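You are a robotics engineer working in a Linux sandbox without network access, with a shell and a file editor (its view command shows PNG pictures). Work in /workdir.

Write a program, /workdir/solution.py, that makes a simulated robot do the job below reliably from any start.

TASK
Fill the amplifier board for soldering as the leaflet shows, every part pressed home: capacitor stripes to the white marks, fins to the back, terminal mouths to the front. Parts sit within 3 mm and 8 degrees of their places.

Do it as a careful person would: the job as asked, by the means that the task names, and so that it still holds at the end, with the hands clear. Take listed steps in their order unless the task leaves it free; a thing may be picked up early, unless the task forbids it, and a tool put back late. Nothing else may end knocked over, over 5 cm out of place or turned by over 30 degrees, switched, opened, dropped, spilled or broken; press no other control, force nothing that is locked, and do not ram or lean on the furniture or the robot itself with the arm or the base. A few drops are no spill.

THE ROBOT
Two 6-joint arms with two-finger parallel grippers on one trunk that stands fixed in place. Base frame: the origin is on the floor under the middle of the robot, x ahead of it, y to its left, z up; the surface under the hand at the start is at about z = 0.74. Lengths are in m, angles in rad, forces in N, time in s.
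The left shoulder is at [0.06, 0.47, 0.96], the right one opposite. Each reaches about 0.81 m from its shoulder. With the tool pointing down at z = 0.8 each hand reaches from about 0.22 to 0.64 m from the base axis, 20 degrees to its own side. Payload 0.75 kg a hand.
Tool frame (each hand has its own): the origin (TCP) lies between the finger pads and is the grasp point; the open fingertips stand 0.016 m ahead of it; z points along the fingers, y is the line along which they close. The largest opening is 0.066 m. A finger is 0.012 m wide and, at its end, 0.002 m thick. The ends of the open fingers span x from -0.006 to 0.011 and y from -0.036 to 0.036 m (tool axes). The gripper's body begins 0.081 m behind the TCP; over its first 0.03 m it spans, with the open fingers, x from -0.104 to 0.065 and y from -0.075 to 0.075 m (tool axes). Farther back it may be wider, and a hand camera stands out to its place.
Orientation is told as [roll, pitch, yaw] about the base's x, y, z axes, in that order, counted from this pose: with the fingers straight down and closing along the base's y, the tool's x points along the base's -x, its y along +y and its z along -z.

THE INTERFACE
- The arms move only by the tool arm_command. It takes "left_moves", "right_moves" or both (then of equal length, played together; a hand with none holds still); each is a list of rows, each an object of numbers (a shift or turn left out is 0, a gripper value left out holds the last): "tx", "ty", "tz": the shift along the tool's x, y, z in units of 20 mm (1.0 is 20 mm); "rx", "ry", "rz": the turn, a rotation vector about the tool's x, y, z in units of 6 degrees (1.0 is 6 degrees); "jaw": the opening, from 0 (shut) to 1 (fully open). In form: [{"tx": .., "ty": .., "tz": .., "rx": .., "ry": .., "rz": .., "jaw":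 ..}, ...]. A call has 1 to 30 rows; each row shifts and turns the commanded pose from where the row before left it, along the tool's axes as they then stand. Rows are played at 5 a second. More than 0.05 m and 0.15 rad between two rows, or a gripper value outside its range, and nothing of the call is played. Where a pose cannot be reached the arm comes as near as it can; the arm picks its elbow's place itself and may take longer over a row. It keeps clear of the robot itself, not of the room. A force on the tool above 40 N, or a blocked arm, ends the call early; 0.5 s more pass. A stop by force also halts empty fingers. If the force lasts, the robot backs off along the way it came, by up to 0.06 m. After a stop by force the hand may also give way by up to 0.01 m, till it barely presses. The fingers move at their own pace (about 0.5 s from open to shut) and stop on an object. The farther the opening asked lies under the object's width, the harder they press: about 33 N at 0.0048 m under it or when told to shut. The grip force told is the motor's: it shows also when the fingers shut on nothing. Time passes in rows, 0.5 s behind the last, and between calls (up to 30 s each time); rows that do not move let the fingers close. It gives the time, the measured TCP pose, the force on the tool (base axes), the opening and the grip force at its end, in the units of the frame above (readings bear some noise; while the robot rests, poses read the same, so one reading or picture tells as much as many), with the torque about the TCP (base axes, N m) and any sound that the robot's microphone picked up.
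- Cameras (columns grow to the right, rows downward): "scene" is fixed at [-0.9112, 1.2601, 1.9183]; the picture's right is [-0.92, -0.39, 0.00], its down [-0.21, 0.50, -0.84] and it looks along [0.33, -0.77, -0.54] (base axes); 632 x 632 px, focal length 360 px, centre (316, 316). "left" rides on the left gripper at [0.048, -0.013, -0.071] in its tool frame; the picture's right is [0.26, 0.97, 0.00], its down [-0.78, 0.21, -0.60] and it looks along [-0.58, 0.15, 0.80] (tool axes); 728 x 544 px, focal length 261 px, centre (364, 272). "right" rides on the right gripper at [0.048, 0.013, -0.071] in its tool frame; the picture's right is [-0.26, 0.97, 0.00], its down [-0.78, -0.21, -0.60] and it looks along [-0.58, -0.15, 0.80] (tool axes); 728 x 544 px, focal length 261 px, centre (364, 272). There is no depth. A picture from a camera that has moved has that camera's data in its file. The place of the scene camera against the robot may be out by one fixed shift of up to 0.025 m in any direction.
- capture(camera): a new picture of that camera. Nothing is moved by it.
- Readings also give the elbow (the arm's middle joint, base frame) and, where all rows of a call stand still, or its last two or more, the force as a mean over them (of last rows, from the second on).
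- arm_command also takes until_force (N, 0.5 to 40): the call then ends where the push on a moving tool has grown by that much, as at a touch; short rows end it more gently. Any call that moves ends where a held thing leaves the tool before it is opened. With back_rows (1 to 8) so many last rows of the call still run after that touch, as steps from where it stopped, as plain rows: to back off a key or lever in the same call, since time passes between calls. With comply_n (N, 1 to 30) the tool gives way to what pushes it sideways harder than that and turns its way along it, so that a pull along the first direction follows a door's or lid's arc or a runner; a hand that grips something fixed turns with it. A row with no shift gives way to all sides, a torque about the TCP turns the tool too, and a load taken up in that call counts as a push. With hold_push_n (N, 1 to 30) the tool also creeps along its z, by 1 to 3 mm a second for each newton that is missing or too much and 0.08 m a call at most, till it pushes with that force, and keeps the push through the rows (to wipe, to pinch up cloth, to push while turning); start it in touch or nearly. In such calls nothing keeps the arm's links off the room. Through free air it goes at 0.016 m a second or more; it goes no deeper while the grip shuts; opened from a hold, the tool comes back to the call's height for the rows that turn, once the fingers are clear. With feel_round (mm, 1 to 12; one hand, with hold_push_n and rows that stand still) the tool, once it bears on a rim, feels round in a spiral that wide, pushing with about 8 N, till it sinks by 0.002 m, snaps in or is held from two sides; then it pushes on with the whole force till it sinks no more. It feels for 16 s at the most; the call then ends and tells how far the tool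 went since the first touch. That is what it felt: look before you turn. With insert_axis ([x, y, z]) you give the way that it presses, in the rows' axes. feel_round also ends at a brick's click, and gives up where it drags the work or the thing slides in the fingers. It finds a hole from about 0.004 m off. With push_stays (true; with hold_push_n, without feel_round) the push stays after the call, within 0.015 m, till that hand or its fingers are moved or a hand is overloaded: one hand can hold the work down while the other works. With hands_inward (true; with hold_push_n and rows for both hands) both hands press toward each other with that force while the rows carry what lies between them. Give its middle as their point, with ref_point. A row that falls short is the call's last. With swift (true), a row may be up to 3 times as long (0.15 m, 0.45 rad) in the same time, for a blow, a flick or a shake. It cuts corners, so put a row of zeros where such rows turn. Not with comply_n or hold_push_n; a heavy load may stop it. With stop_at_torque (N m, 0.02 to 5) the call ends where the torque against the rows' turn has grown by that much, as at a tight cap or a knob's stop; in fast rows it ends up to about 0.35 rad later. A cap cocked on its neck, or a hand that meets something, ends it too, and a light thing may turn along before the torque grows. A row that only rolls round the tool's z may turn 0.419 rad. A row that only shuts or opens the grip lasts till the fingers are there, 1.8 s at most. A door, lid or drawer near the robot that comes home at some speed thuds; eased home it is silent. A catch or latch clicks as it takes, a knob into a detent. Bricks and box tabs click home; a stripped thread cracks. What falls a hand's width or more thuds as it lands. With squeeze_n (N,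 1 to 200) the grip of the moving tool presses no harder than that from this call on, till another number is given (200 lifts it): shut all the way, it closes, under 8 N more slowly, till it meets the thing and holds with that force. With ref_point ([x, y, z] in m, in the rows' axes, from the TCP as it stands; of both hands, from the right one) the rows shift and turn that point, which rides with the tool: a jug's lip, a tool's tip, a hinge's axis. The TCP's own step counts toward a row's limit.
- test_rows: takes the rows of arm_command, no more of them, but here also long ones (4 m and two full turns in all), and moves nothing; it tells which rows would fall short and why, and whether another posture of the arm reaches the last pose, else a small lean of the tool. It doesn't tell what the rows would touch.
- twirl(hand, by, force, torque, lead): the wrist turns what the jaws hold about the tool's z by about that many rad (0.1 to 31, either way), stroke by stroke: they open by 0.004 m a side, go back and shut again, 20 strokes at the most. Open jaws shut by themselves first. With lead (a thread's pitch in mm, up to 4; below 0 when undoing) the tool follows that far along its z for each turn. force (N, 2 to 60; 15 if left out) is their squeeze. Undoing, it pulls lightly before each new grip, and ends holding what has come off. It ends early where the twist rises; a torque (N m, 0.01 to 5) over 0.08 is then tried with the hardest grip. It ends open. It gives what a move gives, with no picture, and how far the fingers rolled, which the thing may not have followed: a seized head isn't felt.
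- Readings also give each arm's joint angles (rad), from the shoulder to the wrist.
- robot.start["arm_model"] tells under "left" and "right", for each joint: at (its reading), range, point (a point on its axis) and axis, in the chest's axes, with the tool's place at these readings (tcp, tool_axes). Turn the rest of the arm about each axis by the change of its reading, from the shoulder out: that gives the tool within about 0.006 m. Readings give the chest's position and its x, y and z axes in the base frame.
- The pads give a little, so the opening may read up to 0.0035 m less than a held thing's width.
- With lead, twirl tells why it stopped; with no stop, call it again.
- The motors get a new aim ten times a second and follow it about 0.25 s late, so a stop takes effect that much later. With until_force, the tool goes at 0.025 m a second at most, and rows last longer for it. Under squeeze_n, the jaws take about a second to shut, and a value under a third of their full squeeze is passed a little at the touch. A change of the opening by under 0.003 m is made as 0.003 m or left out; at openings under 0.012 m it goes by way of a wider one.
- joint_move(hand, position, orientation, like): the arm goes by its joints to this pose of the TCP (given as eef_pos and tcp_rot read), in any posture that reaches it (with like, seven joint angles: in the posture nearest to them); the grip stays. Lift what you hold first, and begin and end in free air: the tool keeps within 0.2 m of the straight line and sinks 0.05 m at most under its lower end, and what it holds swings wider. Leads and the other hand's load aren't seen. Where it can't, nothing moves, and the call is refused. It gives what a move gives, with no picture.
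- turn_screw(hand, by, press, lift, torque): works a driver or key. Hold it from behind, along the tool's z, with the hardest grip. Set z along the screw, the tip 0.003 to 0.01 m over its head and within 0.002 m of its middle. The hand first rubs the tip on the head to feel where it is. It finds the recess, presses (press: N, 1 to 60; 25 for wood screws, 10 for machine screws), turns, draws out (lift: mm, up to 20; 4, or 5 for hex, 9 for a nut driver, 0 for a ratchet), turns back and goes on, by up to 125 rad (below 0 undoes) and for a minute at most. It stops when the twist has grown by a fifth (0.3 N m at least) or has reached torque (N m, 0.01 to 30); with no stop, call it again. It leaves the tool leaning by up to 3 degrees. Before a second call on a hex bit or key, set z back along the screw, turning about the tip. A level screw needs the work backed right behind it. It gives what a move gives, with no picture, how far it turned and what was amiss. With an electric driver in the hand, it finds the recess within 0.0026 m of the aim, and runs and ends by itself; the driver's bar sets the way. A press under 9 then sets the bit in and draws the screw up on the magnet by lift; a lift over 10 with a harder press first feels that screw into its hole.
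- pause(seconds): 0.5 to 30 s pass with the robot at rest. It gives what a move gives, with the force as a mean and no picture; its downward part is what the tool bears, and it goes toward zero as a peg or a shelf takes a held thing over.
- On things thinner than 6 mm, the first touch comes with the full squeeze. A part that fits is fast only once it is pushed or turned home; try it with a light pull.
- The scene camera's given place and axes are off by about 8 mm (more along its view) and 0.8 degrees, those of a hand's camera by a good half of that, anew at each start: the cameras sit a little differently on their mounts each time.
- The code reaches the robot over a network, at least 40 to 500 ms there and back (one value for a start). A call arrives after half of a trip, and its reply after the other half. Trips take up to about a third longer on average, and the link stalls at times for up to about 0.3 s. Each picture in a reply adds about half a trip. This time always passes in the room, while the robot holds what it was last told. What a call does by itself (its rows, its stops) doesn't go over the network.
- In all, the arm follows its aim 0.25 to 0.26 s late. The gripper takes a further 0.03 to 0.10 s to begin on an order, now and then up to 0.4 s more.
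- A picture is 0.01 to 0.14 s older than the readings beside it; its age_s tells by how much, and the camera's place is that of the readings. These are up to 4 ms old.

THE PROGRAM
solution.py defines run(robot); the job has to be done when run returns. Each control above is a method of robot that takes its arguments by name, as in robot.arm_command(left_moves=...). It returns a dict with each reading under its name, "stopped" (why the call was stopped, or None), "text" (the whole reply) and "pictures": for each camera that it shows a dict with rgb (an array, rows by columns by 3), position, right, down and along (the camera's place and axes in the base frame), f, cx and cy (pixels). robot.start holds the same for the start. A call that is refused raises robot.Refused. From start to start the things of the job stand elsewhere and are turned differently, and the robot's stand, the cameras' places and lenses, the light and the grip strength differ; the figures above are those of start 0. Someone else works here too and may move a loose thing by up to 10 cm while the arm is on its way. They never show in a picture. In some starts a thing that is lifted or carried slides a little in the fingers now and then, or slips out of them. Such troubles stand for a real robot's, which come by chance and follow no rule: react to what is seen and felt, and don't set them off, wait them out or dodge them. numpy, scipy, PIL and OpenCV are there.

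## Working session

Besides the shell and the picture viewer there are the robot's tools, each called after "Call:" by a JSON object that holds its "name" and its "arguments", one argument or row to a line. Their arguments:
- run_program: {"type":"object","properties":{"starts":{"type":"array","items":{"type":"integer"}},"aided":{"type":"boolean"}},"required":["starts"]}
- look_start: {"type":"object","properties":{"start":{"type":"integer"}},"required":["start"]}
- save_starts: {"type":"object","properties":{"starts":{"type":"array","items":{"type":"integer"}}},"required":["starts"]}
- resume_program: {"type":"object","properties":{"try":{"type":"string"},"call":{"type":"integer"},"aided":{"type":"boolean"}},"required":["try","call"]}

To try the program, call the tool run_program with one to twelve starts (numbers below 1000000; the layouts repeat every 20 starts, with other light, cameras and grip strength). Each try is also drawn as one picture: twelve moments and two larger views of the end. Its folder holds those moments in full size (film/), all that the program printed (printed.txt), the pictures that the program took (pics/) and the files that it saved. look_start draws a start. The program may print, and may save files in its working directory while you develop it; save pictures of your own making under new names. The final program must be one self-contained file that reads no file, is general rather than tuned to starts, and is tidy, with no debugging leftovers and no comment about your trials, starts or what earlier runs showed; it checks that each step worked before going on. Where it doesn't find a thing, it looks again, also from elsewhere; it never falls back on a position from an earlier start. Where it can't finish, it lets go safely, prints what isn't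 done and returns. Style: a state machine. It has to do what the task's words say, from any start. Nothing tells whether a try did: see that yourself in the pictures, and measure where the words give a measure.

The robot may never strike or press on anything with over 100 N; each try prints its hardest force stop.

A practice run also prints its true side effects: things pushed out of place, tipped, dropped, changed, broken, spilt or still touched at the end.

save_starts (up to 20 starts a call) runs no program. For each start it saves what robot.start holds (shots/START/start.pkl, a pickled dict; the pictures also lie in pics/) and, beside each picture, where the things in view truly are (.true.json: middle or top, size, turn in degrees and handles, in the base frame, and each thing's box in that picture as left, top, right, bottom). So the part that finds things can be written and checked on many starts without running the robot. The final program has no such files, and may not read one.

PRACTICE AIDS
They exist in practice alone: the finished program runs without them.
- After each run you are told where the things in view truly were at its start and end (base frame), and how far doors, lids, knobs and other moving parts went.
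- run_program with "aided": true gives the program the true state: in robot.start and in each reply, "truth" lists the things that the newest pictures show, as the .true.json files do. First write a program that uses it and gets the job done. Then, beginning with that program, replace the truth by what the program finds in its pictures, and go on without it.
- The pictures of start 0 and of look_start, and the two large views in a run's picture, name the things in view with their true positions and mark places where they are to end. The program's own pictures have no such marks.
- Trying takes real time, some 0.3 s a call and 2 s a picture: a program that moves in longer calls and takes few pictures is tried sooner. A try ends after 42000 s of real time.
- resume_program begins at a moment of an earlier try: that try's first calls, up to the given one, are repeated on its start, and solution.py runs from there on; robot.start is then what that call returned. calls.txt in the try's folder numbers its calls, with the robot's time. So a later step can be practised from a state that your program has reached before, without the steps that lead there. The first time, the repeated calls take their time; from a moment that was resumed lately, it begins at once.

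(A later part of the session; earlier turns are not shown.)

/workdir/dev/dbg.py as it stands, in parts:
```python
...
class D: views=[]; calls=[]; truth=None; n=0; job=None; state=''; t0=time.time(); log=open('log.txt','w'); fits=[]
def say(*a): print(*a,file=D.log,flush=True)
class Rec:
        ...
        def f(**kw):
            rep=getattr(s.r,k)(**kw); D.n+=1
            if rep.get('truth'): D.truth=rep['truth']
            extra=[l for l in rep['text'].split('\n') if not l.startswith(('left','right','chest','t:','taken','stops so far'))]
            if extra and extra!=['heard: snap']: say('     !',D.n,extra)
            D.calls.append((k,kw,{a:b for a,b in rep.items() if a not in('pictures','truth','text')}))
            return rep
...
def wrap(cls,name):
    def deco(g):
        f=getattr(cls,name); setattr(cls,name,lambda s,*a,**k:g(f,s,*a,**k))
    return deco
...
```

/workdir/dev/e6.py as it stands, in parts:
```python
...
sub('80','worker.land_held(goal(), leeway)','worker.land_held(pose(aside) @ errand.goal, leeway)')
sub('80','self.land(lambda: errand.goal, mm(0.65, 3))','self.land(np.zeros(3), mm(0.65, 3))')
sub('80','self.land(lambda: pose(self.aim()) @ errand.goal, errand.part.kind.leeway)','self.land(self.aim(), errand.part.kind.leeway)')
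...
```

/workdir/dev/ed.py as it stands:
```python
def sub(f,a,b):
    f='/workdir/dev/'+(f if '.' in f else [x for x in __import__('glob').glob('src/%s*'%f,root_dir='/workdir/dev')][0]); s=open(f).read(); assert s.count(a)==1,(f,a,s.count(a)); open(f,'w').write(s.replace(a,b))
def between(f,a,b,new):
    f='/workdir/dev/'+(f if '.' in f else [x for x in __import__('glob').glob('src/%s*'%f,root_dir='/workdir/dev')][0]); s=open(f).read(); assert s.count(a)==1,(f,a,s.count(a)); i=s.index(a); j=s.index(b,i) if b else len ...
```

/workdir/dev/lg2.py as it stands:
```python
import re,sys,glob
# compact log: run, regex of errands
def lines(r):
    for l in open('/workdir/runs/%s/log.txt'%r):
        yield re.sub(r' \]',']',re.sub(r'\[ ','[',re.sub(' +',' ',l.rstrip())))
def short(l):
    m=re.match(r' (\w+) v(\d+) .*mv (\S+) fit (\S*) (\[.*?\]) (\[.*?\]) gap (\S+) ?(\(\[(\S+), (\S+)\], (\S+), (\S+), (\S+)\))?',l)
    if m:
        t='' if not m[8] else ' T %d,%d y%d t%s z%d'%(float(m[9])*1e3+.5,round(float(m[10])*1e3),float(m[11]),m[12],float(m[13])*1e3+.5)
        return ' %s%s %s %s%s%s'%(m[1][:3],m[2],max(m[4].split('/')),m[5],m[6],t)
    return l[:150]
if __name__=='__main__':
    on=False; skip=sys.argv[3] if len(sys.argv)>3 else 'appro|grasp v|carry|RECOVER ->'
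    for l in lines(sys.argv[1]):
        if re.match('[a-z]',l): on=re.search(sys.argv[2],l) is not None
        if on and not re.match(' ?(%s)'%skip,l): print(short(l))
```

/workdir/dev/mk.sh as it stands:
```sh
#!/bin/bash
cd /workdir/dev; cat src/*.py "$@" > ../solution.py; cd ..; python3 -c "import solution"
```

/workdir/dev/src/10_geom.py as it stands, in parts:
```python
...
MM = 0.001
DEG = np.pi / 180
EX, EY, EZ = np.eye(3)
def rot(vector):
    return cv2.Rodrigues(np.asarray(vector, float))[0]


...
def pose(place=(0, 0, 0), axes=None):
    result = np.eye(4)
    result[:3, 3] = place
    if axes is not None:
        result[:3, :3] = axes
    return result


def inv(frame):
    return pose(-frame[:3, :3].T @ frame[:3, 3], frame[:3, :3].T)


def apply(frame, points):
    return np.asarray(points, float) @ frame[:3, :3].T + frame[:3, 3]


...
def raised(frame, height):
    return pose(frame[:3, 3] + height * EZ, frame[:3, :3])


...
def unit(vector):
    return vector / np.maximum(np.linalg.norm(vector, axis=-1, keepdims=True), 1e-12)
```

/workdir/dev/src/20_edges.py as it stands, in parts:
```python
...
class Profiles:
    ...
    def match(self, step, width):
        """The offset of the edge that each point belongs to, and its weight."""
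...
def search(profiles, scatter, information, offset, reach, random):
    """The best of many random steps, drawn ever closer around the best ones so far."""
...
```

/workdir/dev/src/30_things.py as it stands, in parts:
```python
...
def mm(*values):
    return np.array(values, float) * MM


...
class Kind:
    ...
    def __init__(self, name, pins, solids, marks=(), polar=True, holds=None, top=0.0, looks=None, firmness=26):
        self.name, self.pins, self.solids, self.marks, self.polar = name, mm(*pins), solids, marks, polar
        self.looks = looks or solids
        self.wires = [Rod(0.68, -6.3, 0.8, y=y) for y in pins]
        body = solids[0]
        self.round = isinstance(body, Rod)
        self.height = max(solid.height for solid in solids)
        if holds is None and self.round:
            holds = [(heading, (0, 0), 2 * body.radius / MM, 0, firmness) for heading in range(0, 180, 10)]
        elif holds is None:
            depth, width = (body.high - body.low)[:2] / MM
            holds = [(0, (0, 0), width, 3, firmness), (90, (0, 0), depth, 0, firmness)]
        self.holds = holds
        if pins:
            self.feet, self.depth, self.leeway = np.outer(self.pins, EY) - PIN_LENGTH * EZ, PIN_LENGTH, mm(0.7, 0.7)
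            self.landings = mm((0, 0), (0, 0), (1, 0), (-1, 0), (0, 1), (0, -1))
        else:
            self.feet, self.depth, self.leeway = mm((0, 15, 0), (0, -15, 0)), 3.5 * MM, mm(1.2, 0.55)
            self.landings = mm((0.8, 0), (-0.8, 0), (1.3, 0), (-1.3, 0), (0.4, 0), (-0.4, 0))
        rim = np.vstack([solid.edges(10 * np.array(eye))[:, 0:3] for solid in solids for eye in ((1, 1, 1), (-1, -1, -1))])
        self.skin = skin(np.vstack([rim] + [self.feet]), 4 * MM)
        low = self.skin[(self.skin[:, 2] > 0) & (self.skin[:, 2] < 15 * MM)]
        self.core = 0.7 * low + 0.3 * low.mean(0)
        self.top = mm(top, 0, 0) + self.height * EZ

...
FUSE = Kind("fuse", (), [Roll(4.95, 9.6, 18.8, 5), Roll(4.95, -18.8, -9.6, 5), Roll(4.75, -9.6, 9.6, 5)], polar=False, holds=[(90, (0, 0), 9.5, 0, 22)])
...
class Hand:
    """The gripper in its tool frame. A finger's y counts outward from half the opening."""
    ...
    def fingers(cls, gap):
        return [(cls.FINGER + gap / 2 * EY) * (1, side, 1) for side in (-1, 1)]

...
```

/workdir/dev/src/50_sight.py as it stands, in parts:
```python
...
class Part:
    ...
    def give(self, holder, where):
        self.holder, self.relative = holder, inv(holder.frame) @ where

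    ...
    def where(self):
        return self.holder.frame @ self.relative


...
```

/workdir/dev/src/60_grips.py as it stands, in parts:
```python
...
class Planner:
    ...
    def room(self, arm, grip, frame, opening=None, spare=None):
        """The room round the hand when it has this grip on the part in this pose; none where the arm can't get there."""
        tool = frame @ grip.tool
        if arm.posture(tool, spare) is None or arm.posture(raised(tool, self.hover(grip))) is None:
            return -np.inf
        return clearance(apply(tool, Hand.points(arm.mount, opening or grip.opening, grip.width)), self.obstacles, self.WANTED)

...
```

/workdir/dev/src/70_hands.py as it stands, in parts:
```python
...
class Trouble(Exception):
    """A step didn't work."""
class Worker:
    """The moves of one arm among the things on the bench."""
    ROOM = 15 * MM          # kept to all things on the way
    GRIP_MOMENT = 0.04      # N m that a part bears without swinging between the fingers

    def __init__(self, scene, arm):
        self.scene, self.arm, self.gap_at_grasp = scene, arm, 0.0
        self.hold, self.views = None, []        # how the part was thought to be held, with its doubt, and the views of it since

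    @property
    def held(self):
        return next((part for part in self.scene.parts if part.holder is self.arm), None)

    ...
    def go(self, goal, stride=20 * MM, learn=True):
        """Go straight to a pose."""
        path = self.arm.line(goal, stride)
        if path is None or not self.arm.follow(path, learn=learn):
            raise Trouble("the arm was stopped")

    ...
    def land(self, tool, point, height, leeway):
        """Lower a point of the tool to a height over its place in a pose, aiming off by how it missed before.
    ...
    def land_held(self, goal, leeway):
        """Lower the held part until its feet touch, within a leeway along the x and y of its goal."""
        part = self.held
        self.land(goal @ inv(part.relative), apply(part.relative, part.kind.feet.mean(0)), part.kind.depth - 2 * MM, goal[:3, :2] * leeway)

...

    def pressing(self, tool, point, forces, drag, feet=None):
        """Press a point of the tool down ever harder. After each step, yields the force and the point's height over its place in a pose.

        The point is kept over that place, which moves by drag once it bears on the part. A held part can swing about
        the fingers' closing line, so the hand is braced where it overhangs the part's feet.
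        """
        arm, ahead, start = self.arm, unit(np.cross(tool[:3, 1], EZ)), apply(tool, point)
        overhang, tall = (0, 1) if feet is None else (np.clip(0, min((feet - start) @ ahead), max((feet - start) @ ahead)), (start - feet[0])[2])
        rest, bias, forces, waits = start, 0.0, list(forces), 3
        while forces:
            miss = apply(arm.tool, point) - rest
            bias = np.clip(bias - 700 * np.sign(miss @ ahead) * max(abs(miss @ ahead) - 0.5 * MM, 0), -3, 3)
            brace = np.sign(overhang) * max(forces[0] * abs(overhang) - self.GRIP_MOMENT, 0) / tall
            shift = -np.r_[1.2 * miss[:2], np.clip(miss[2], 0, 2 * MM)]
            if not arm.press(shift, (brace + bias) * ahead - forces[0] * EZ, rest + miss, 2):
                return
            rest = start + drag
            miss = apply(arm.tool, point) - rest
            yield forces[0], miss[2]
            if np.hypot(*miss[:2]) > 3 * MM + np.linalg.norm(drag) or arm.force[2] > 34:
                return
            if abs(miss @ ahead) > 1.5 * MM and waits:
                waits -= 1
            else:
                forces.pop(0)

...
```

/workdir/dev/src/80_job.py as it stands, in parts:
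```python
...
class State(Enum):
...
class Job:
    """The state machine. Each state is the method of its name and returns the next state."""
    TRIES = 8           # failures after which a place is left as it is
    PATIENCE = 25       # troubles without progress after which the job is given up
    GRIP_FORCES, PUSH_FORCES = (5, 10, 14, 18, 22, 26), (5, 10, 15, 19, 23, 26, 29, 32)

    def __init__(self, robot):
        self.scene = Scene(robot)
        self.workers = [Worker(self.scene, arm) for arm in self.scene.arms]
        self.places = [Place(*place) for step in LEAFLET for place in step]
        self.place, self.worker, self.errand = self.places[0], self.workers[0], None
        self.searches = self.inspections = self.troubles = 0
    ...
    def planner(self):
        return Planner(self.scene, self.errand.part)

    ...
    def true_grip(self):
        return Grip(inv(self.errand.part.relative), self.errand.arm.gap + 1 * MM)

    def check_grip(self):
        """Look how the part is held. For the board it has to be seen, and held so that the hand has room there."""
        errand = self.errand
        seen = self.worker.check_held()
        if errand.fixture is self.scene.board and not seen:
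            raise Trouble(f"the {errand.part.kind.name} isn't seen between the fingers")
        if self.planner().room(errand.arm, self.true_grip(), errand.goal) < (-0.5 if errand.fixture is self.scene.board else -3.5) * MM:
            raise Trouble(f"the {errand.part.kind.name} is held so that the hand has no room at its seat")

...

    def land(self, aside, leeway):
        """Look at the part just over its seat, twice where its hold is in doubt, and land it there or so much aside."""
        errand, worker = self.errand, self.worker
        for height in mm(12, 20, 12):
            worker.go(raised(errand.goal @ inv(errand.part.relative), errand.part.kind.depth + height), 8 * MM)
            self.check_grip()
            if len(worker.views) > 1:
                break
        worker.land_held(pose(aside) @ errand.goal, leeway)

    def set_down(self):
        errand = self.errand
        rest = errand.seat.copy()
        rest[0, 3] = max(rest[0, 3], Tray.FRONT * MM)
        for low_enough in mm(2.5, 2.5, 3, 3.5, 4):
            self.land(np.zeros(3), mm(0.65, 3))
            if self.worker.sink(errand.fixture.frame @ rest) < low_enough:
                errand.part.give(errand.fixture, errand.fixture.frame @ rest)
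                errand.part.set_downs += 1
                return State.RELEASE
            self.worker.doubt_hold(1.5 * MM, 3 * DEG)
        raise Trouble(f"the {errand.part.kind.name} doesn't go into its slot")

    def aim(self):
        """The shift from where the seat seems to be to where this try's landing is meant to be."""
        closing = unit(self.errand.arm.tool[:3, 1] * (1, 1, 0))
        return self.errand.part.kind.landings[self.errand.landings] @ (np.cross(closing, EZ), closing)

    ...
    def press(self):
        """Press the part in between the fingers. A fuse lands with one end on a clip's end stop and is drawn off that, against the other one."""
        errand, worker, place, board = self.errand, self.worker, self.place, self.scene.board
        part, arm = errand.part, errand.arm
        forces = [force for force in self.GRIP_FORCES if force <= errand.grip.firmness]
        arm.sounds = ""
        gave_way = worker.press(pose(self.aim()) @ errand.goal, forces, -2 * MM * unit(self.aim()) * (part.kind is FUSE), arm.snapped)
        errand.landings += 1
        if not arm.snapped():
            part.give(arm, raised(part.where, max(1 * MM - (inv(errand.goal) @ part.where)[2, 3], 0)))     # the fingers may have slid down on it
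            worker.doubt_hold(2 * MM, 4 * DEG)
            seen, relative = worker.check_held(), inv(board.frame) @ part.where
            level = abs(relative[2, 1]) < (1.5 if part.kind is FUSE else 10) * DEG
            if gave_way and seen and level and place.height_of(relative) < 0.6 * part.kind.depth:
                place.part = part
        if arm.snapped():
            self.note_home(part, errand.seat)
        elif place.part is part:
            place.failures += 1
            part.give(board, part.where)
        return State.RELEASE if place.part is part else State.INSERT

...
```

```bash
cd /workdir/dev; cat ed.py; mkdir -p old/v24; cp src/*.py old/v24/; cat > /tmp/e.py <<'E'
from ed import *
between('80','    def aim(self):','        errand.landings += 1','''    def landing(self):
        """The pose that this try's landing aims at. A fuse comes down one end first, short of that clip's end stop."""
        errand, tool = self.errand, self.errand.arm.tool
        closing = unit(tool[:3, 1] * (1, 1, 0))
        if errand.part.kind is not FUSE:
            return pose(errand.part.kind.landings[errand.landings] @ (np.cross(closing, EZ), closing)) @ errand.goal
        slope = errand.part.where[2, 1]
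        high = np.sign(slope if abs(slope) > 3 * DEG else errand.goal[:3, 1] @ tool[:3, 2])
        return errand.goal @ pose(mm(0, -17.8 * high, 0), rot(high * np.clip(abs(slope), self.TILT * DEG, 9 * DEG) * EX)) @ pose(mm(0, 18.8 * high, 0))

    def insert(self):
        errand = self.errand
        if errand.landings == len(errand.part.kind.landings):
            errand.part.facing = 0.0
            raise Trouble(f"the {errand.part.kind.name} doesn't go in")
        self.land(self.landing, errand.part.kind.leeway)
        return State.PRESS

    def slide_fuse(self):
        """Slide the fuse's low end against its stop. Returns the seat as it is felt, and the way toward that stop."""
        part, goal = self.errand.part, self.errand.goal
        way = -np.sign(part.where[2, 1]) * goal[:3, 1]
        self.worker.slide(way)
        middle = apply(part.where, 5 * MM * EZ)
        part.give(self.errand.arm, pose(middle - 5 * MM * EZ, goal[:3, :3]))       # it will swing level
        return pose(way * ((middle - goal[:3, 3]) @ way)) @ goal, way

    def press(self):
        """Press the part in between the fingers."""
        errand, worker, place, board = self.errand, self.worker, self.place, self.scene.board
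        part, arm = errand.part, errand.arm
        forces = [force for force in self.GRIP_FORCES if force <= errand.grip.firmness]
        arm.sounds = ""
        goal, way = self.slide_fuse() if part.kind is FUSE else (self.landing(), np.zeros(3))
        gave_way = worker.press(goal, forces, 1.2 * MM * way, arm.snapped)
''')
sub('80','''    def land(self, aside, leeway):
        """Look at the part just over its seat, twice where its hold is in doubt, and land it there or so much aside."""''','''    def land(self, aim, leeway):
        """Look at the part just over its seat, twice where its hold is in doubt, and land it in the pose that aim() gives."""''')
sub('80','worker.go(raised(errand.goal @ inv(errand.part.relative), errand.part.kind.depth + height), 8 * MM)','worker.go(raised(aim() @ inv(errand.part.relative), errand.part.kind.depth + height), 8 * MM)')
sub('80','worker.land_held(pose(aside) @ errand.goal, leeway)','worker.land_held(aim(), leeway)')
sub('80','self.land(np.zeros(3), mm(0.65, 3))','self.land(lambda: errand.goal, mm(0.65, 3))')
sub('80','    PATIENCE = 25 ','    TILT = 6\n    PATIENCE = 25 ')
sub('80','''        if self.planner().room(errand.arm, self.true_grip(), errand.goal) < (-0.5 if errand.fixture is self.scene.board else -3.5) * MM:''','''        tight = errand.fixture is self.scene.board and errand.part.kind is not FUSE
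        if self.planner().room(errand.arm, self.true_grip(), errand.goal) < (-0.5 if tight else -3.5) * MM:''')
sub('70','    def pressing(self,','''    def slide(self, way):
        """Slide the landed part a little way, bearing on it lightly, until it meets something."""
        arm, start = self.arm, apply(self.arm.tool, Hand.PAD)
        for force in self.SLIDE:
            arm.press(np.zeros(3), force * way - 1.0 * EZ, apply(arm.tool, Hand.PAD), 2)
            if (apply(arm.tool, Hand.PAD) - start) @ way > 1.5 * MM:
                break

    def pressing(self,''')
sub('70','    GRIP_MOMENT = 0.04 ','    SLIDE = (1, 2, 3, 4)\n    GRIP_MOMENT = 0.04 ')
sub('30','mm(1.2, 0.55)','mm(1.2, 0.6)')
E
PYTHONPATH=. python3 /tmp/e.py; cat > hook.py <<'E'
LIMIT=2
@wrap(Worker,'slide')
def _(f,s,way):
    out=[]; p=s.arm.press; g=D.job.errand.goal; B=np.array([way,np.cross(EZ,way),EZ])
    def rec(*a):
        r=p(*a); out.append('%.1f,%.1f,%.1f(%d)'%(*(B@(apply(s.held.where,5*MM*EZ)-apply(g,5*MM*EZ))*1e3),s.arm.force[2])); return r
    out.append('%.1f,%.1f,%.1f(%d)'%(*(B@(apply(s.held.where,5*MM*EZ)-apply(g,5*MM*EZ))*1e3),s.arm.force[2]))
    s.arm.press=rec
    try: f(s,way)
    finally: del s.arm.press; say('     slide tilt %.1f'%(abs(s.held.where[2,1])/DEG),*out)
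@wrap(Job,'choose')
def _(f,s):
    return State.FINISH if D.n>450 else f(s)
E
./mk.sh dbg.py hook.py; grep -n "def ease" -A4 src/70_hands.py
```

```text
def sub(f,a,b):
    f='/workdir/dev/'+(f if '.' in f else [x for x in __import__('glob').glob('src/%s*'%f,root_dir='/workdir/dev')][0]); s=open(f).read(); assert s.count(a)==1,(f,a,s.count(a)); open(f,'w').write(s.replace(a,b))
def between(f,a,b,new):
    f='/workdir/dev/'+(f if '.' in f else [x for x in __import__('glob').glob('src/%s*'%f,root_dir='/workdir/dev')][0]); s=open(f).read(); assert s.count(a)==1,(f,a,s.count(a)); i=s.index(a); j=s.index(b,i) if b else len(s); open(f,'w').write(s[:i]+new+s[j:])
237:    def ease(self):
238-        """Stop pressing; the board may have crept meanwhile."""
239-        self.arm.press(np.zeros(3), -1e-6 * EZ, apply(self.arm.tool, Hand.PAD), 2)
240-        self.scene.board.doubt(1 * MM, 0.3 * DEG)
241-
```

Call:
{"name": "run_program", "arguments": {
  "starts": [0,2,6,12,16,17,10,14],
  "aided": true
}}

```text
start 0: the program ran to its end; ended at 339 s after 269 calls; force stops 0; side effects: none; picture: runs/025_start0/film.png
truly, at the start (base frame, m): big capacitor middle [0.64, 0.21, 0.782], turned -90.0 degrees; big capacitor middle [0.64, 0.35, 0.782], turned 90.0 degrees; medium capacitor middle [0.64, -0.35, 0.777], turned -90.0 degrees; slim capacitor middle [0.49, 0.28, 0.773], turned 90.0 degrees; cement resistor middle [0.49, -0.28, 0.774], turned -90.0 degrees; copper coil middle [0.565, -0.21, 0.772], turned -90.0 degrees; finned transistor middle [0.645, 0.28, 0.777], turned -90.0 degrees; finned transistor middle [0.645, -0.21, 0.777], turned -90.0 degrees; speaker relay middle [0.64, -0.28, 0.774], turned 90.0 degrees; bridge rectifier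 middle [0.49, 0.35, 0.772], turned -90.0 degrees; terminal block middle [0.49, -0.21, 0.771], turned -90.0 degrees; terminal block middle [0.565, -0.28, 0.771], turned 90.0 degrees; cartridge fuse middle [0.459, 0.045, 0.764], turned -90.0 degrees; cartridge fuse middle [0.459, -0.045, 0.764], turned -90.0 degrees; bare amplifier board middle [0.575, 0.0, 0.779], turned -90.0 degrees; blue job board middle [0.565, 0.0, 0.752], turned -90.0 degrees
truly, at the end (base frame, m): big capacitor middle [0.64, 0.21, 0.782], turned -90.0 degrees; big capacitor middle [0.64, 0.35, 0.782], turned 90.0 degrees; medium capacitor middle [0.64, -0.35, 0.777], turned -90.0 degrees; slim capacitor middle [0.49, -0.35, 0.773], turned -90.0 degrees; cement resistor middle [0.49, -0.28, 0.774], turned -90.0 degrees; cement resistor middle [0.565, -0.35, 0.774], turned -90.0 degrees; copper coil middle [0.565, -0.21, 0.772], turned -90.0 degrees; finned transistor middle [0.645, 0.28, 0.777], turned -90.0 degrees; speaker relay middle [0.64, -0.28, 0.774], turned 90.0 degrees; terminal block middle [0.49, -0.21, 0.771], turned -90.0 degrees; terminal block middle [0.565, -0.28, 0.771], turned 90.0 degrees; cartridge fuse middle [0.532, 0.119, 0.802], turned -91.0 degrees; cartridge fuse middle [0.531, 0.068, 0.801], turned -91.0 degrees
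insert: the fuse doesn't go in
Not pressed home: terminal block, terminal block, relay, rectifier, coil, coil, resistor, resistor, resistor, resistor, slim capacitor, slim capacitor, medium capacitor, medium capacitor, transistor, transistor, big capacitor, big capacitor.
calls 269 time 911

start 2: the program ran to its end; ended at 198 s after 138 calls; force stops 0; side effects: none; picture: runs/025_start2/film.png
truly, at the start (base frame, m): big capacitor middle [0.64, 0.21, 0.782], turned -90.0 degrees; big capacitor middle [0.64, 0.35, 0.782], turned 90.0 degrees; medium capacitor middle [0.565, 0.21, 0.777], turned -90.0 degrees; medium capacitor middle [0.64, -0.35, 0.777], turned -90.0 degrees; slim capacitor middle [0.49, 0.28, 0.773], turned 90.0 degrees; cement resistor middle [0.49, 0.21, 0.774], turned -90.0 degrees; cement resistor middle [0.565, 0.28, 0.774], turned -90.0 degrees; copper coil middle [0.565, 0.35, 0.772], turned -90.0 degrees; copper coil middle [0.565, -0.21, 0.772], turned -90.0 degrees; finned transistor middle [0.645, 0.28, 0.777], turned -90.0 degrees; finned transistor middle [0.645, -0.21, 0.777], turned -90.0 degrees; speaker relay middle [0.64, -0.28, 0.774], turned 90.0 degrees; bridge rectifier middle [0.49, 0.35, 0.772], turned -90.0 degrees; terminal block middle [0.49, -0.21, 0.771], turned -90.0 degrees; terminal block middle [0.565, -0.28, 0.771], turned 90.0 degrees; cartridge fuse middle [0.459, -0.045, 0.764], turned -90.0 degrees
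truly, at the end (base frame, m): big capacitor middle [0.64, 0.21, 0.782], turned -90.0 degrees; big capacitor middle [0.64, 0.35, 0.782], turned 90.0 degrees; medium capacitor middle [0.64, -0.35, 0.777], turned -90.0 degrees; slim capacitor middle [0.49, -0.35, 0.773], turned -90.0 degrees; cement resistor middle [0.49, -0.28, 0.774], turned -90.0 degrees; cement resistor middle [0.565, -0.35, 0.774], turned -90.0 degrees; copper coil middle [0.565, -0.21, 0.772], turned -90.0 degrees; finned transistor middle [0.645, 0.28, 0.777], turned -90.0 degrees; speaker relay middle [0.64, -0.28, 0.774], turned 90.0 degrees; terminal block middle [0.49, -0.21, 0.771], turned -90.0 degrees; terminal block middle [0.565, -0.28, 0.771], turned 90.0 degrees; cartridge fuse middle [0.531, 0.116, 0.801], turned -90.0 degrees; cartridge fuse middle [0.53, 0.064, 0.801], turned -90.0 degrees
Not pressed home: terminal block, terminal block, relay, rectifier, coil, coil, resistor, resistor, resistor, resistor, slim capacitor, slim capacitor, medium capacitor, medium capacitor, transistor, transistor, big capacitor, big capacitor.
calls 138 time 441

start 6: the program ran to its end; ended at 710 s after 494 calls; force stops 0; side effects: none; picture: runs/025_start6/film.png
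truly, at the start (base frame, m): big capacitor middle [0.64, 0.21, 0.782], turned -90.0 degrees; big capacitor middle [0.64, 0.35, 0.782], turned 90.0 degrees; medium capacitor middle [0.565, 0.21, 0.777], turned -90.0 degrees; medium capacitor middle [0.64, -0.35, 0.777], turned -90.0 degrees; slim capacitor middle [0.49, 0.28, 0.773], turned 90.0 degrees; cement resistor middle [0.49, 0.21, 0.774], turned -90.0 degrees; cement resistor middle [0.565, 0.28, 0.774], turned -90.0 degrees; cement resistor middle [0.49, -0.28, 0.774], turned -90.0 degrees; copper coil middle [0.565, 0.35, 0.772], turned -90.0 degrees; copper coil middle [0.565, -0.21, 0.772], turned -90.0 degrees; finned transistor middle [0.645, 0.28, 0.777], turned -90.0 degrees; finned transistor middle [0.645, -0.21, 0.777], turned -90.0 degrees; speaker relay middle [0.64, -0.28, 0.774], turned 90.0 degrees; bridge rectifier middle [0.49, 0.35, 0.772], turned -90.0 degrees; terminal block middle [0.49, -0.21, 0.771], turned -90.0 degrees; terminal block middle [0.565, -0.28, 0.771], turned 90.0 degrees
truly, at the end (base frame, m): big capacitor middle [0.64, 0.211, 0.782], turned -90.0 degrees; big capacitor middle [0.64, 0.351, 0.782], turned 90.0 degrees; medium capacitor middle [0.64, -0.349, 0.777], turned -90.0 degrees; slim capacitor middle [0.49, -0.349, 0.773], turned -90.0 degrees; cement resistor middle [0.565, -0.349, 0.774], turned -90.0 degrees; copper coil middle [0.565, -0.209, 0.772], turned -90.0 degrees; finned transistor middle [0.645, -0.209, 0.777], turned -90.0 degrees; speaker relay middle [0.64, -0.279, 0.774], turned 90.0 degrees; terminal block middle [0.49, -0.209, 0.771], turned -90.0 degrees; terminal block middle [0.565, -0.279, 0.771], turned 90.0 degrees; cartridge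 fuse middle [0.447, 0.131, 0.757], turned 0.0 degrees; cartridge fuse middle [0.514, 0.132, 0.801], turned -88.0 degrees
insert: the fuse doesn't go in
insert: the fuse doesn't go in
Not pressed home: fuse, terminal block, terminal block, relay, rectifier, coil, coil, resistor, resistor, resistor, resistor, slim capacitor, slim capacitor, medium capacitor, medium capacitor, transistor, transistor, big capacitor, big capacitor.
calls 494 time 2089

start 12: the program ran to its end; ended at 226 s after 155 calls; force stops 0; side effects: none; picture: runs/025_start12/film.png
truly, at the start (base frame, m): big capacitor middle [0.64, 0.21, 0.782], turned -90.0 degrees; big capacitor middle [0.64, 0.35, 0.782], turned 90.0 degrees; medium capacitor middle [0.565, 0.21, 0.777], turned -90.0 degrees; medium capacitor middle [0.64, -0.35, 0.777], turned -90.0 degrees; slim capacitor middle [0.49, 0.28, 0.773], turned 90.0 degrees; cement resistor middle [0.49, 0.21, 0.774], turned -90.0 degrees; cement resistor middle [0.565, 0.28, 0.774], turned -90.0 degrees; cement resistor middle [0.49, -0.28, 0.774], turned -90.0 degrees; copper coil middle [0.565, 0.35, 0.772], turned -90.0 degrees; copper coil middle [0.565, -0.21, 0.772], turned -90.0 degrees; finned transistor middle [0.645, 0.28, 0.777], turned -90.0 degrees; finned transistor middle [0.645, -0.21, 0.777], turned -90.0 degrees; speaker relay middle [0.64, -0.28, 0.774], turned 90.0 degrees; bridge rectifier middle [0.49, 0.35, 0.772], turned -90.0 degrees; terminal block middle [0.49, -0.21, 0.771], turned -90.0 degrees; terminal block middle [0.565, -0.28, 0.771], turned 90.0 degrees
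truly, at the end (base frame, m): medium capacitor middle [0.565, 0.21, 0.777], turned -90.0 degrees; medium capacitor middle [0.64, -0.35, 0.777], turned -90.0 degrees; slim capacitor middle [0.49, -0.35, 0.773], turned -90.0 degrees; cement resistor middle [0.49, -0.28, 0.774], turned -90.0 degrees; cement resistor middle [0.565, -0.35, 0.774], turned -90.0 degrees; copper coil middle [0.565, -0.21, 0.772], turned -90.0 degrees; finned transistor middle [0.645, -0.21, 0.777], turned -90.0 degrees; speaker relay middle [0.64, -0.28, 0.774], turned 90.0 degrees; bridge rectifier middle [0.49, 0.35, 0.772], turned -90.0 degrees; terminal block middle [0.49, -0.21, 0.771], turned -90.0 degrees; terminal block middle [0.565, -0.28, 0.771], turned 90.0 degrees; cartridge fuse middle [0.531, 0.115, 0.801], turned -90.0 degrees; cartridge fuse middle [0.531, 0.064, 0.801], turned -90.0 degrees
Not pressed home: terminal block, terminal block, relay, rectifier, coil, coil, resistor, resistor, resistor, resistor, slim capacitor, slim capacitor, medium capacitor, medium capacitor, transistor, transistor, big capacitor, big capacitor.
calls 155 time 473

start 16: the program ran to its end; ended at 241 s after 170 calls; force stops 0; side effects: none; picture: runs/025_start16/film.png
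truly, at the start (base frame, m): big capacitor middle [0.64, 0.21, 0.782], turned -90.0 degrees; big capacitor middle [0.64, 0.35, 0.782], turned 90.0 degrees; medium capacitor middle [0.565, 0.21, 0.777], turned -90.0 degrees; medium capacitor middle [0.64, -0.35, 0.777], turned -90.0 degrees; slim capacitor middle [0.49, 0.28, 0.773], turned 90.0 degrees; cement resistor middle [0.49, 0.21, 0.774], turned -90.0 degrees; cement resistor middle [0.565, 0.28, 0.774], turned -90.0 degrees; copper coil middle [0.565, 0.35, 0.772], turned -90.0 degrees; copper coil middle [0.565, -0.21, 0.772], turned -90.0 degrees; finned transistor middle [0.645, 0.28, 0.777], turned -90.0 degrees; finned transistor middle [0.645, -0.21, 0.777], turned -90.0 degrees; speaker relay middle [0.64, -0.28, 0.774], turned 90.0 degrees; bridge rectifier middle [0.49, 0.35, 0.772], turned -90.0 degrees; terminal block middle [0.49, -0.21, 0.771], turned -90.0 degrees; terminal block middle [0.565, -0.28, 0.771], turned 90.0 degrees; cartridge fuse middle [0.459, 0.045, 0.764], turned -90.0 degrees
truly, at the end (base frame, m): big capacitor middle [0.64, 0.21, 0.782], turned -90.0 degrees; big capacitor middle [0.64, 0.35, 0.782], turned 90.0 degrees; medium capacitor middle [0.64, -0.35, 0.777], turned -90.0 degrees; slim capacitor middle [0.49, -0.35, 0.773], turned -90.0 degrees; cement resistor middle [0.49, -0.28, 0.774], turned -90.0 degrees; cement resistor middle [0.565, -0.35, 0.774], turned -90.0 degrees; copper coil middle [0.565, -0.21, 0.772], turned -90.0 degrees; finned transistor middle [0.645, -0.21, 0.777], turned -90.0 degrees; speaker relay middle [0.64, -0.28, 0.774], turned 90.0 degrees; bridge rectifier middle [0.49, 0.35, 0.772], turned -90.0 degrees; terminal block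 middle [0.49, -0.21, 0.771], turned -90.0 degrees; terminal block middle [0.565, -0.28, 0.771], turned 90.0 degrees; cartridge fuse middle [0.531, 0.115, 0.801], turned -90.0 degrees; cartridge fuse middle [0.531, 0.064, 0.801], turned -90.0 degrees
Not pressed home: terminal block, terminal block, relay, rectifier, coil, coil, resistor, resistor, resistor, resistor, slim capacitor, slim capacitor, medium capacitor, medium capacitor, transistor, transistor, big capacitor, big capacitor.
calls 170 time 508

start 17: the program ran to its end; ended at 191 s after 129 calls; force stops 0; side effects: none; picture: runs/025_start17/film.png
truly, at the start (base frame, m): big capacitor middle [0.64, 0.21, 0.782], turned -90.0 degrees; big capacitor middle [0.64, 0.35, 0.782], turned 90.0 degrees; medium capacitor middle [0.565, 0.21, 0.777], turned -90.0 degrees; medium capacitor middle [0.64, -0.35, 0.777], turned -90.0 degrees; slim capacitor middle [0.49, 0.28, 0.773], turned 90.0 degrees; cement resistor middle [0.49, 0.21, 0.774], turned -90.0 degrees; cement resistor middle [0.565, 0.28, 0.774], turned -90.0 degrees; cement resistor middle [0.49, -0.28, 0.774], turned -90.0 degrees; copper coil middle [0.565, -0.21, 0.772], turned -90.0 degrees; finned transistor middle [0.645, 0.28, 0.777], turned -90.0 degrees; finned transistor middle [0.645, -0.21, 0.777], turned -90.0 degrees; speaker relay middle [0.64, -0.28, 0.774], turned 90.0 degrees; bridge rectifier middle [0.49, 0.35, 0.772], turned -90.0 degrees; terminal block middle [0.49, -0.21, 0.771], turned -90.0 degrees; terminal block middle [0.565, -0.28, 0.771], turned 90.0 degrees; cartridge fuse middle [0.459, 0.045, 0.764], turned -90.0 degrees
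truly, at the end (base frame, m): big capacitor middle [0.64, 0.21, 0.782], turned -90.0 degrees; big capacitor middle [0.64, 0.35, 0.782], turned 90.0 degrees; medium capacitor middle [0.565, 0.21, 0.777], turned -90.0 degrees; medium capacitor middle [0.64, -0.35, 0.777], turned -90.0 degrees; slim capacitor middle [0.49, -0.35, 0.773], turned -90.0 degrees; cement resistor middle [0.49, -0.28, 0.774], turned -90.0 degrees; cement resistor middle [0.565, -0.35, 0.774], turned -90.0 degrees; copper coil middle [0.565, -0.21, 0.772], turned -90.0 degrees; finned transistor middle [0.645, 0.28, 0.777], turned -90.0 degrees; bridge rectifier middle [0.49, 0.35, 0.772], turned -90.0 degrees; terminal block middle [0.49, -0.21, 0.771], turned -90.0 degrees; terminal block middle [0.565, -0.28, 0.771], turned 90.0 degrees; cartridge fuse middle [0.531, 0.115, 0.801], turned -90.0 degrees; cartridge fuse middle [0.53, 0.064, 0.801], turned -90.0 degrees
Not pressed home: terminal block, terminal block, relay, rectifier, coil, coil, resistor, resistor, resistor, resistor, slim capacitor, slim capacitor, medium capacitor, medium capacitor, transistor, transistor, big capacitor, big capacitor.
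calls 129 time 416

start 10: the program ran to its end; ended at 387 s after 337 calls; force stops 0; side effects: none; picture: runs/025_start10/film.png
truly, at the start (base frame, m): big capacitor middle [0.64, 0.21, 0.782], turned -90.0 degrees; big capacitor middle [0.64, 0.35, 0.782], turned 90.0 degrees; medium capacitor middle [0.565, 0.21, 0.777], turned -90.0 degrees; medium capacitor middle [0.64, -0.35, 0.777], turned -90.0 degrees; slim capacitor middle [0.49, 0.28, 0.773], turned 90.0 degrees; cement resistor middle [0.49, 0.21, 0.774], turned -90.0 degrees; cement resistor middle [0.565, 0.28, 0.774], turned -90.0 degrees; copper coil middle [0.565, 0.35, 0.772], turned -90.0 degrees; copper coil middle [0.565, -0.21, 0.772], turned -90.0 degrees; finned transistor middle [0.645, 0.28, 0.777], turned -90.0 degrees; finned transistor middle [0.645, -0.21, 0.777], turned -90.0 degrees; speaker relay middle [0.64, -0.28, 0.774], turned 90.0 degrees; terminal block middle [0.49, -0.21, 0.771], turned -90.0 degrees; terminal block middle [0.565, -0.28, 0.771], turned 90.0 degrees; cartridge fuse middle [0.459, 0.045, 0.764], turned -90.0 degrees; cartridge fuse middle [0.459, -0.045, 0.764], turned -90.0 degrees
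truly, at the end (base frame, m): big capacitor middle [0.64, 0.21, 0.782], turned -90.0 degrees; big capacitor middle [0.64, 0.35, 0.782], turned 90.0 degrees; medium capacitor middle [0.64, -0.35, 0.777], turned -90.0 degrees; slim capacitor middle [0.49, -0.35, 0.773], turned -90.0 degrees; cement resistor middle [0.49, -0.28, 0.774], turned -90.0 degrees; cement resistor middle [0.565, -0.35, 0.774], turned -90.0 degrees; copper coil middle [0.565, -0.21, 0.772], turned -90.0 degrees; finned transistor middle [0.645, 0.28, 0.777], turned -90.0 degrees; finned transistor middle [0.645, -0.21, 0.777], turned -90.0 degrees; speaker relay middle [0.64, -0.28, 0.774], turned 90.0 degrees; terminal block middle [0.49, -0.21, 0.771], turned -90.0 degrees; terminal block middle [0.565, -0.28, 0.771], turned 90.0 degrees; cartridge fuse middle [0.534, 0.125, 0.801], turned -92.0 degrees; cartridge fuse middle [0.532, 0.074, 0.801], turned -92.0 degrees
insert: the fuse doesn't go in
Not pressed home: terminal block, terminal block, relay, rectifier, coil, coil, resistor, resistor, resistor, resistor, slim capacitor, slim capacitor, medium capacitor, medium capacitor, transistor, transistor, big capacitor, big capacitor.
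calls 337 time 1070

start 14: the program ran to its end; ended at 327 s after 189 calls; force stops 0; side effects: none; picture: runs/025_start14/film.png
truly, at the start (base frame, m): big capacitor middle [0.64, 0.21, 0.782], turned -90.0 degrees; big capacitor middle [0.64, 0.35, 0.782], turned 90.0 degrees; medium capacitor middle [0.565, 0.21, 0.777], turned -90.0 degrees; medium capacitor middle [0.64, -0.35, 0.777], turned -90.0 degrees; slim capacitor middle [0.49, 0.28, 0.773], turned 90.0 degrees; cement resistor middle [0.49, 0.21, 0.774], turned -90.0 degrees; cement resistor middle [0.565, 0.28, 0.774], turned -90.0 degrees; copper coil middle [0.565, 0.35, 0.772], turned -90.0 degrees; copper coil middle [0.565, -0.21, 0.772], turned -90.0 degrees; finned transistor middle [0.645, 0.28, 0.777], turned -90.0 degrees; finned transistor middle [0.645, -0.21, 0.777], turned -90.0 degrees; speaker relay middle [0.64, -0.28, 0.774], turned 90.0 degrees; bridge rectifier middle [0.49, 0.35, 0.772], turned -90.0 degrees; terminal block middle [0.49, -0.21, 0.771], turned -90.0 degrees; terminal block middle [0.565, -0.28, 0.771], turned 90.0 degrees; cartridge fuse middle [0.459, 0.045, 0.764], turned -90.0 degrees
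truly, at the end (base frame, m): big capacitor middle [0.64, 0.21, 0.782], turned -90.0 degrees; big capacitor middle [0.64, 0.35, 0.782], turned 90.0 degrees; medium capacitor middle [0.64, -0.35, 0.777], turned -90.0 degrees; slim capacitor middle [0.49, -0.35, 0.773], turned -90.0 degrees; cement resistor middle [0.565, -0.35, 0.774], turned -90.0 degrees; copper coil middle [0.565, -0.21, 0.772], turned -90.0 degrees; finned transistor middle [0.645, 0.28, 0.777], turned -90.0 degrees; speaker relay middle [0.64, -0.28, 0.774], turned 90.0 degrees; terminal block middle [0.565, -0.28, 0.771], turned 90.0 degrees; cartridge fuse middle [0.53, 0.116, 0.801], turned -90.0 degrees; cartridge fuse middle [0.53, 0.064, 0.801], turned -90.0 degrees
Not pressed home: terminal block, terminal block, relay, rectifier, coil, coil, resistor, resistor, resistor, resistor, slim capacitor, slim capacitor, medium capacitor, medium capacitor, transistor, transistor, big capacitor, big capacitor.
calls 189 time 647
```

```bash
cd /workdir/dev; cat > fu2.py <<'E'
import re,sys,glob
from lg2 import lines
for r in sorted(x.split('/')[-1] for p in sys.argv[1:] for x in glob.glob('/workdir/runs/'+p+'*')):
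    on=False; L=list(lines(r)); k=0
    for i,l in enumerate(L):
        if re.match('[a-z]',l):
            on=l.startswith('fuse') and 'board' in l; k=0
            if on: h=re.search(r'\[-43\. (\S+)\].*(left|right) hd (\S+) ln (\S+)',l); print('%s y%.0f %s%s/%s'%(r[9:],float(h[1]),h[2][0],h[3],h[4]))
        if on and l.startswith(' inse '):
            st=[s.split(':') for s in l.split()[1:]]
            seq=' '.join('%s:%s,%s'%(f,v.split(',')[0],v.split(',')[2].split('(')[0]) for f,v in st)
            sl=L[i-1].split(); pts=[s.split('(')[0].split(',') for s in sl[3:]]; after=re.search(r'fit \S* \[(.*?)\] \[(.*?)\]',L[i+1])
            print(' ','S' if l.endswith('S') else 'p'+after[2].split()[1] if after else '?','t'+sl[2],' '.join('%s,%s'%(p[0],p[2]) for p in (pts[0],pts[-1])),'n%d'%(len(pts)-1),'|',seq); k+=1
E
python3 fu2.py 025 | cut -c1-120
```

```text
0 y113 l-90/9
  S t5.5 -0.2,6.3 1.4,5.6 n3 | 5:0.1,3.9 10:0.5,1.0 10:0.8,-0.2 10:0.5,-0.6
0 y62 l90/-21
  p-1.7 t6.5 -0.7,4.8 -0.5,4.8 n4 | 5:-0.2,4.7 10:0.3,4.8
  p2.8 t7.2 -0.5,9.3 0.8,8.5 n4 | 5:-0.7,7.9 5:-0.9,7.6 5:-1.0,7.5 5:-0.7,7.4 10:-0.6,7.5
  p2.6 t8.8 -0.5,6.4 -0.1,6.1 n4 | 5:-0.2,6.0 10:-0.0,5.9
  p9. t9.0 -0.1,6.7 0.2,6.4 n4 | 5:-0.6,6.0 5:-0.6,6.0 5:-0.4,6.0 5:-0.3,6.0 10:0.1,5.9
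  p10.7 t8.4 -0.1,8.1 1.2,6.0 n4 | 5:-0.5,5.6 5:-0.5,5.6 5:-0.5,5.4 5:-0.5,5.4 10:-0.5,5.3
  p7.2 t6.8 -0.4,5.8 -0.2,5.6 n4 | 5:-0.4,5.5 5:-0.3,5.4 10:-0.1,5.5
0 y62 l-90/15
  S t6.2 0.2,5.8 1.3,4.3 n4 | 5:0.1,2.8 10:0.1,0.5 14:0.7,-0.6 14:0.6,-1.1
10 y113 l-90/9
  S t5.5 -0.5,6.9 1.1,5.0 n4 | 5:-0.0,4.3 10:0.2,2.1 14:0.4,-0.6
10 y62 l90/-21
  p5.3 t5.6 -1.0,5.7 0.7,4.2 n4 | 5:-0.0,4.0 10:0.2,3.9
  p4. t6.1 -0.5,5.7 0.2,5.0 n4 | 5:-0.2,3.7 10:-0.9,2.5 10:-0.9,2.4 10:-0.7,2.2 10:-0.4,1.9 14:-0.3,1.5 18:0.1,1.4 22:0.
  p0.6 t8.0 -0.6,7.1 0.2,6.2 n4 | 5:-0.4,4.4 5:-1.0,3.3 5:-1.1,2.9 5:-1.2,2.4 10:-0.9,2.4 14:-0.5,2.9 18:-0.2,2.9 22:-0.
  p6.2 t8.7 0.4,8.5 1.2,7.8 n4 | 5:-0.2,6.7 10:-1.0,5.7 10:-1.1,5.5 10:-0.9,5.4 10:-0.6,5.3 14:-0.0,5.3 18:0.4,5.3 22:1.
  p-0.7 t8.7 0.3,7.1 1.1,6.4 n4 | 5:-0.7,5.3 5:-1.2,4.1 5:-1.3,4.1 5:-1.2,4.1 10:-1.2,4.0 14:-1.0,3.8 18:-1.0,3.5 22:-0.
  p6.6 t7.8 -0.6,7.9 0.3,7.4 n4 | 5:0.1,5.6 10:-0.1,5.2 14:-0.1,4.8 18:0.3,4.6
10 y62 l-90/18
  S t6.1 -0.4,5.4 0.8,4.3 n4 | 5:0.1,3.1 10:0.1,-0.1 14:0.2,-2.1
12 y113 l-90/12
  S t5.7 -0.1,5.3 1.3,4.5 n4 | 5:-0.0,3.5 10:-0.3,1.8 14:-0.2,-0.9
12 y62 l-90/21
  S t5.9 -0.4,5.7 1.3,4.5 n4 | 5:-0.0,2.8 10:0.1,-0.3 14:-0.1,-1.4
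14 y113 l-90/12
  S t6.1 0.0,6.3 0.9,5.4 n4 | 5:-0.2,4.1 10:0.0,2.4 14:-0.3,-1.2
14 y62 l-90/21
  S t5.9 -1.0,5.7 0.5,3.2 n4 | 5:-0.0,1.5 10:0.1,0.4 14:-0.1,-0.3 18:-0.3,-0.6
16 y113 l-90/9
  p-0.6 t5.8 -0.4,5.9 -0.0,4.8 n4 | 5:-0.5,3.7 10:-0.7,2.5 14:-0.6,1.2 18:-0.0,-0.8 22:-0.3,-0.8
16 y62 l-90/18
  S t6.0 -0.1,6.5 1.3,4.3 n4 | 5:0.1,3.5 10:0.0,2.9 14:-0.1,1.6 18:-0.5,-0.3 22:-0.0,-1.4
17 y113 l-90/6
  S t6.3 -0.7,5.6 0.7,4.4 n4 | 5:-0.1,3.2 10:-0.0,0.8 14:-0.0,-2.4
17 y62 l-90/21
  S t5.9 -0.6,6.1 1.2,4.5 n4 | 5:0.4,3.0 5:0.5,1.9 5:0.4,1.9 5:0.3,1.8 10:0.2,0.8 14:-0.2,-0.3 18:-0.2,-2.4
2 y113 l-90/6
  S t6.2 -0.1,5.6 0.7,3.7 n4 | 5:0.6,2.0 5:0.4,1.5 5:0.3,1.0 10:-0.1,-1.5
2 y62 l-90/21
  S t6.2 0.1,5.5 1.2,3.9 n4 | 5:0.2,2.0 10:0.2,0.2 14:0.2,-0.4 18:0.0,-1.3 22:0.3,-1.8
6 y113 l-90/9
  p-7.6 t6.1 -0.8,4.9 -0.7,3.3 n4 | 5:-0.1,2.7 10:-0.3,1.5 14:-0.9,0.2 18:-1.4,-2.7
  p-7. t7.4 -0.7,6.4 0.9,4.6 n4 | 5:0.6,3.1 5:1.3,2.4 5:1.1,2.2 5:0.9,2.2 10:0.5,1.9 14:-0.2,2.2 18:-0.7,2.1
  p-7.3 t7.2 0.3,6.9 1.5,5.6 n4 | 5:0.2,4.5 10:0.9,2.8 10:0.9,2.3 10:0.6,2.3 10:0.3,2.2 14:-0.1,2.1 18:-0.5,2.3 22:-0.8,
  p-6.5 t7.9 -0.0,6.9 1.3,6.3 n4 | 5:0.2,5.0 10:1.1,2.8 10:0.9,2.3 10:0.4,2.2 10:0.0,2.2 14:-0.6,2.1 18:-1.0,2.1 22:-1.3
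  p-6.5 t8.1 0.2,6.7 1.8,6.6 n2 | 5:0.5,5.5 5:0.5,5.0 5:0.9,4.1 5:1.3,3.7 10:1.4,3.2 14:1.0,2.4 18:0.4,2.4 22:-0.1,2.4
  p-7.8 t8.5 -0.5,6.7 1.2,6.1 n3 | 5:-0.3,5.0 10:1.1,2.5 10:0.7,2.4 10:0.4,2.2 10:-0.1,2.2 14:-0.7,2.3 18:-1.2,2.3 22:-1
6 y113 l-90/6
  p-4. t6.1 -0.2,6.3 0.9,4.5 n4 | 5:-0.3,1.7 10:-0.1,0.7 14:-0.3,-0.3 18:-0.7,-0.4 22:-0.8,-0.3
  p-0. t6.0 -0.6,8.8 1.1,8.8 n4 | 5:-0.5,8.4 10:-0.8,7.9 14:-2.6,0.3 18:-2.8,-0.1 18:-2.9,-0.1 18:-2.9,-0.2 18:-2.9,-0.3
  p-6.5 t6.5 -0.8,10.4 0.5,10.5 n4 | 5:-0.1,10.3 10:-0.2,10.4
  p-7.1 t7.0 0.2,10.8 0.9,11.1 n4 | 5:0.1,10.8 10:-0.1,11.0
  p-7.5 t7.3 -0.6,10.7 0.5,11.0 n4 | 5:-0.2,10.7 10:-0.3,10.9
  p-8.2 t7.9 0.0,11.0 0.4,11.2 n4 | 5:-0.5,10.6 10:-0.7,10.7
6 y113 l-90/6
  p-3.9 t6.2 0.2,6.5 1.2,5.1 n4 | 5:-0.1,4.9 10:0.0,3.1 14:0.1,0.2 18:-0.4,0.0 22:-0.9,0.0
  S t6.7 0.2,5.4 0.2,3.8 n4 | 5:-0.0,2.7 10:-0.2,-0.2 14:-0.5,-1.4
```

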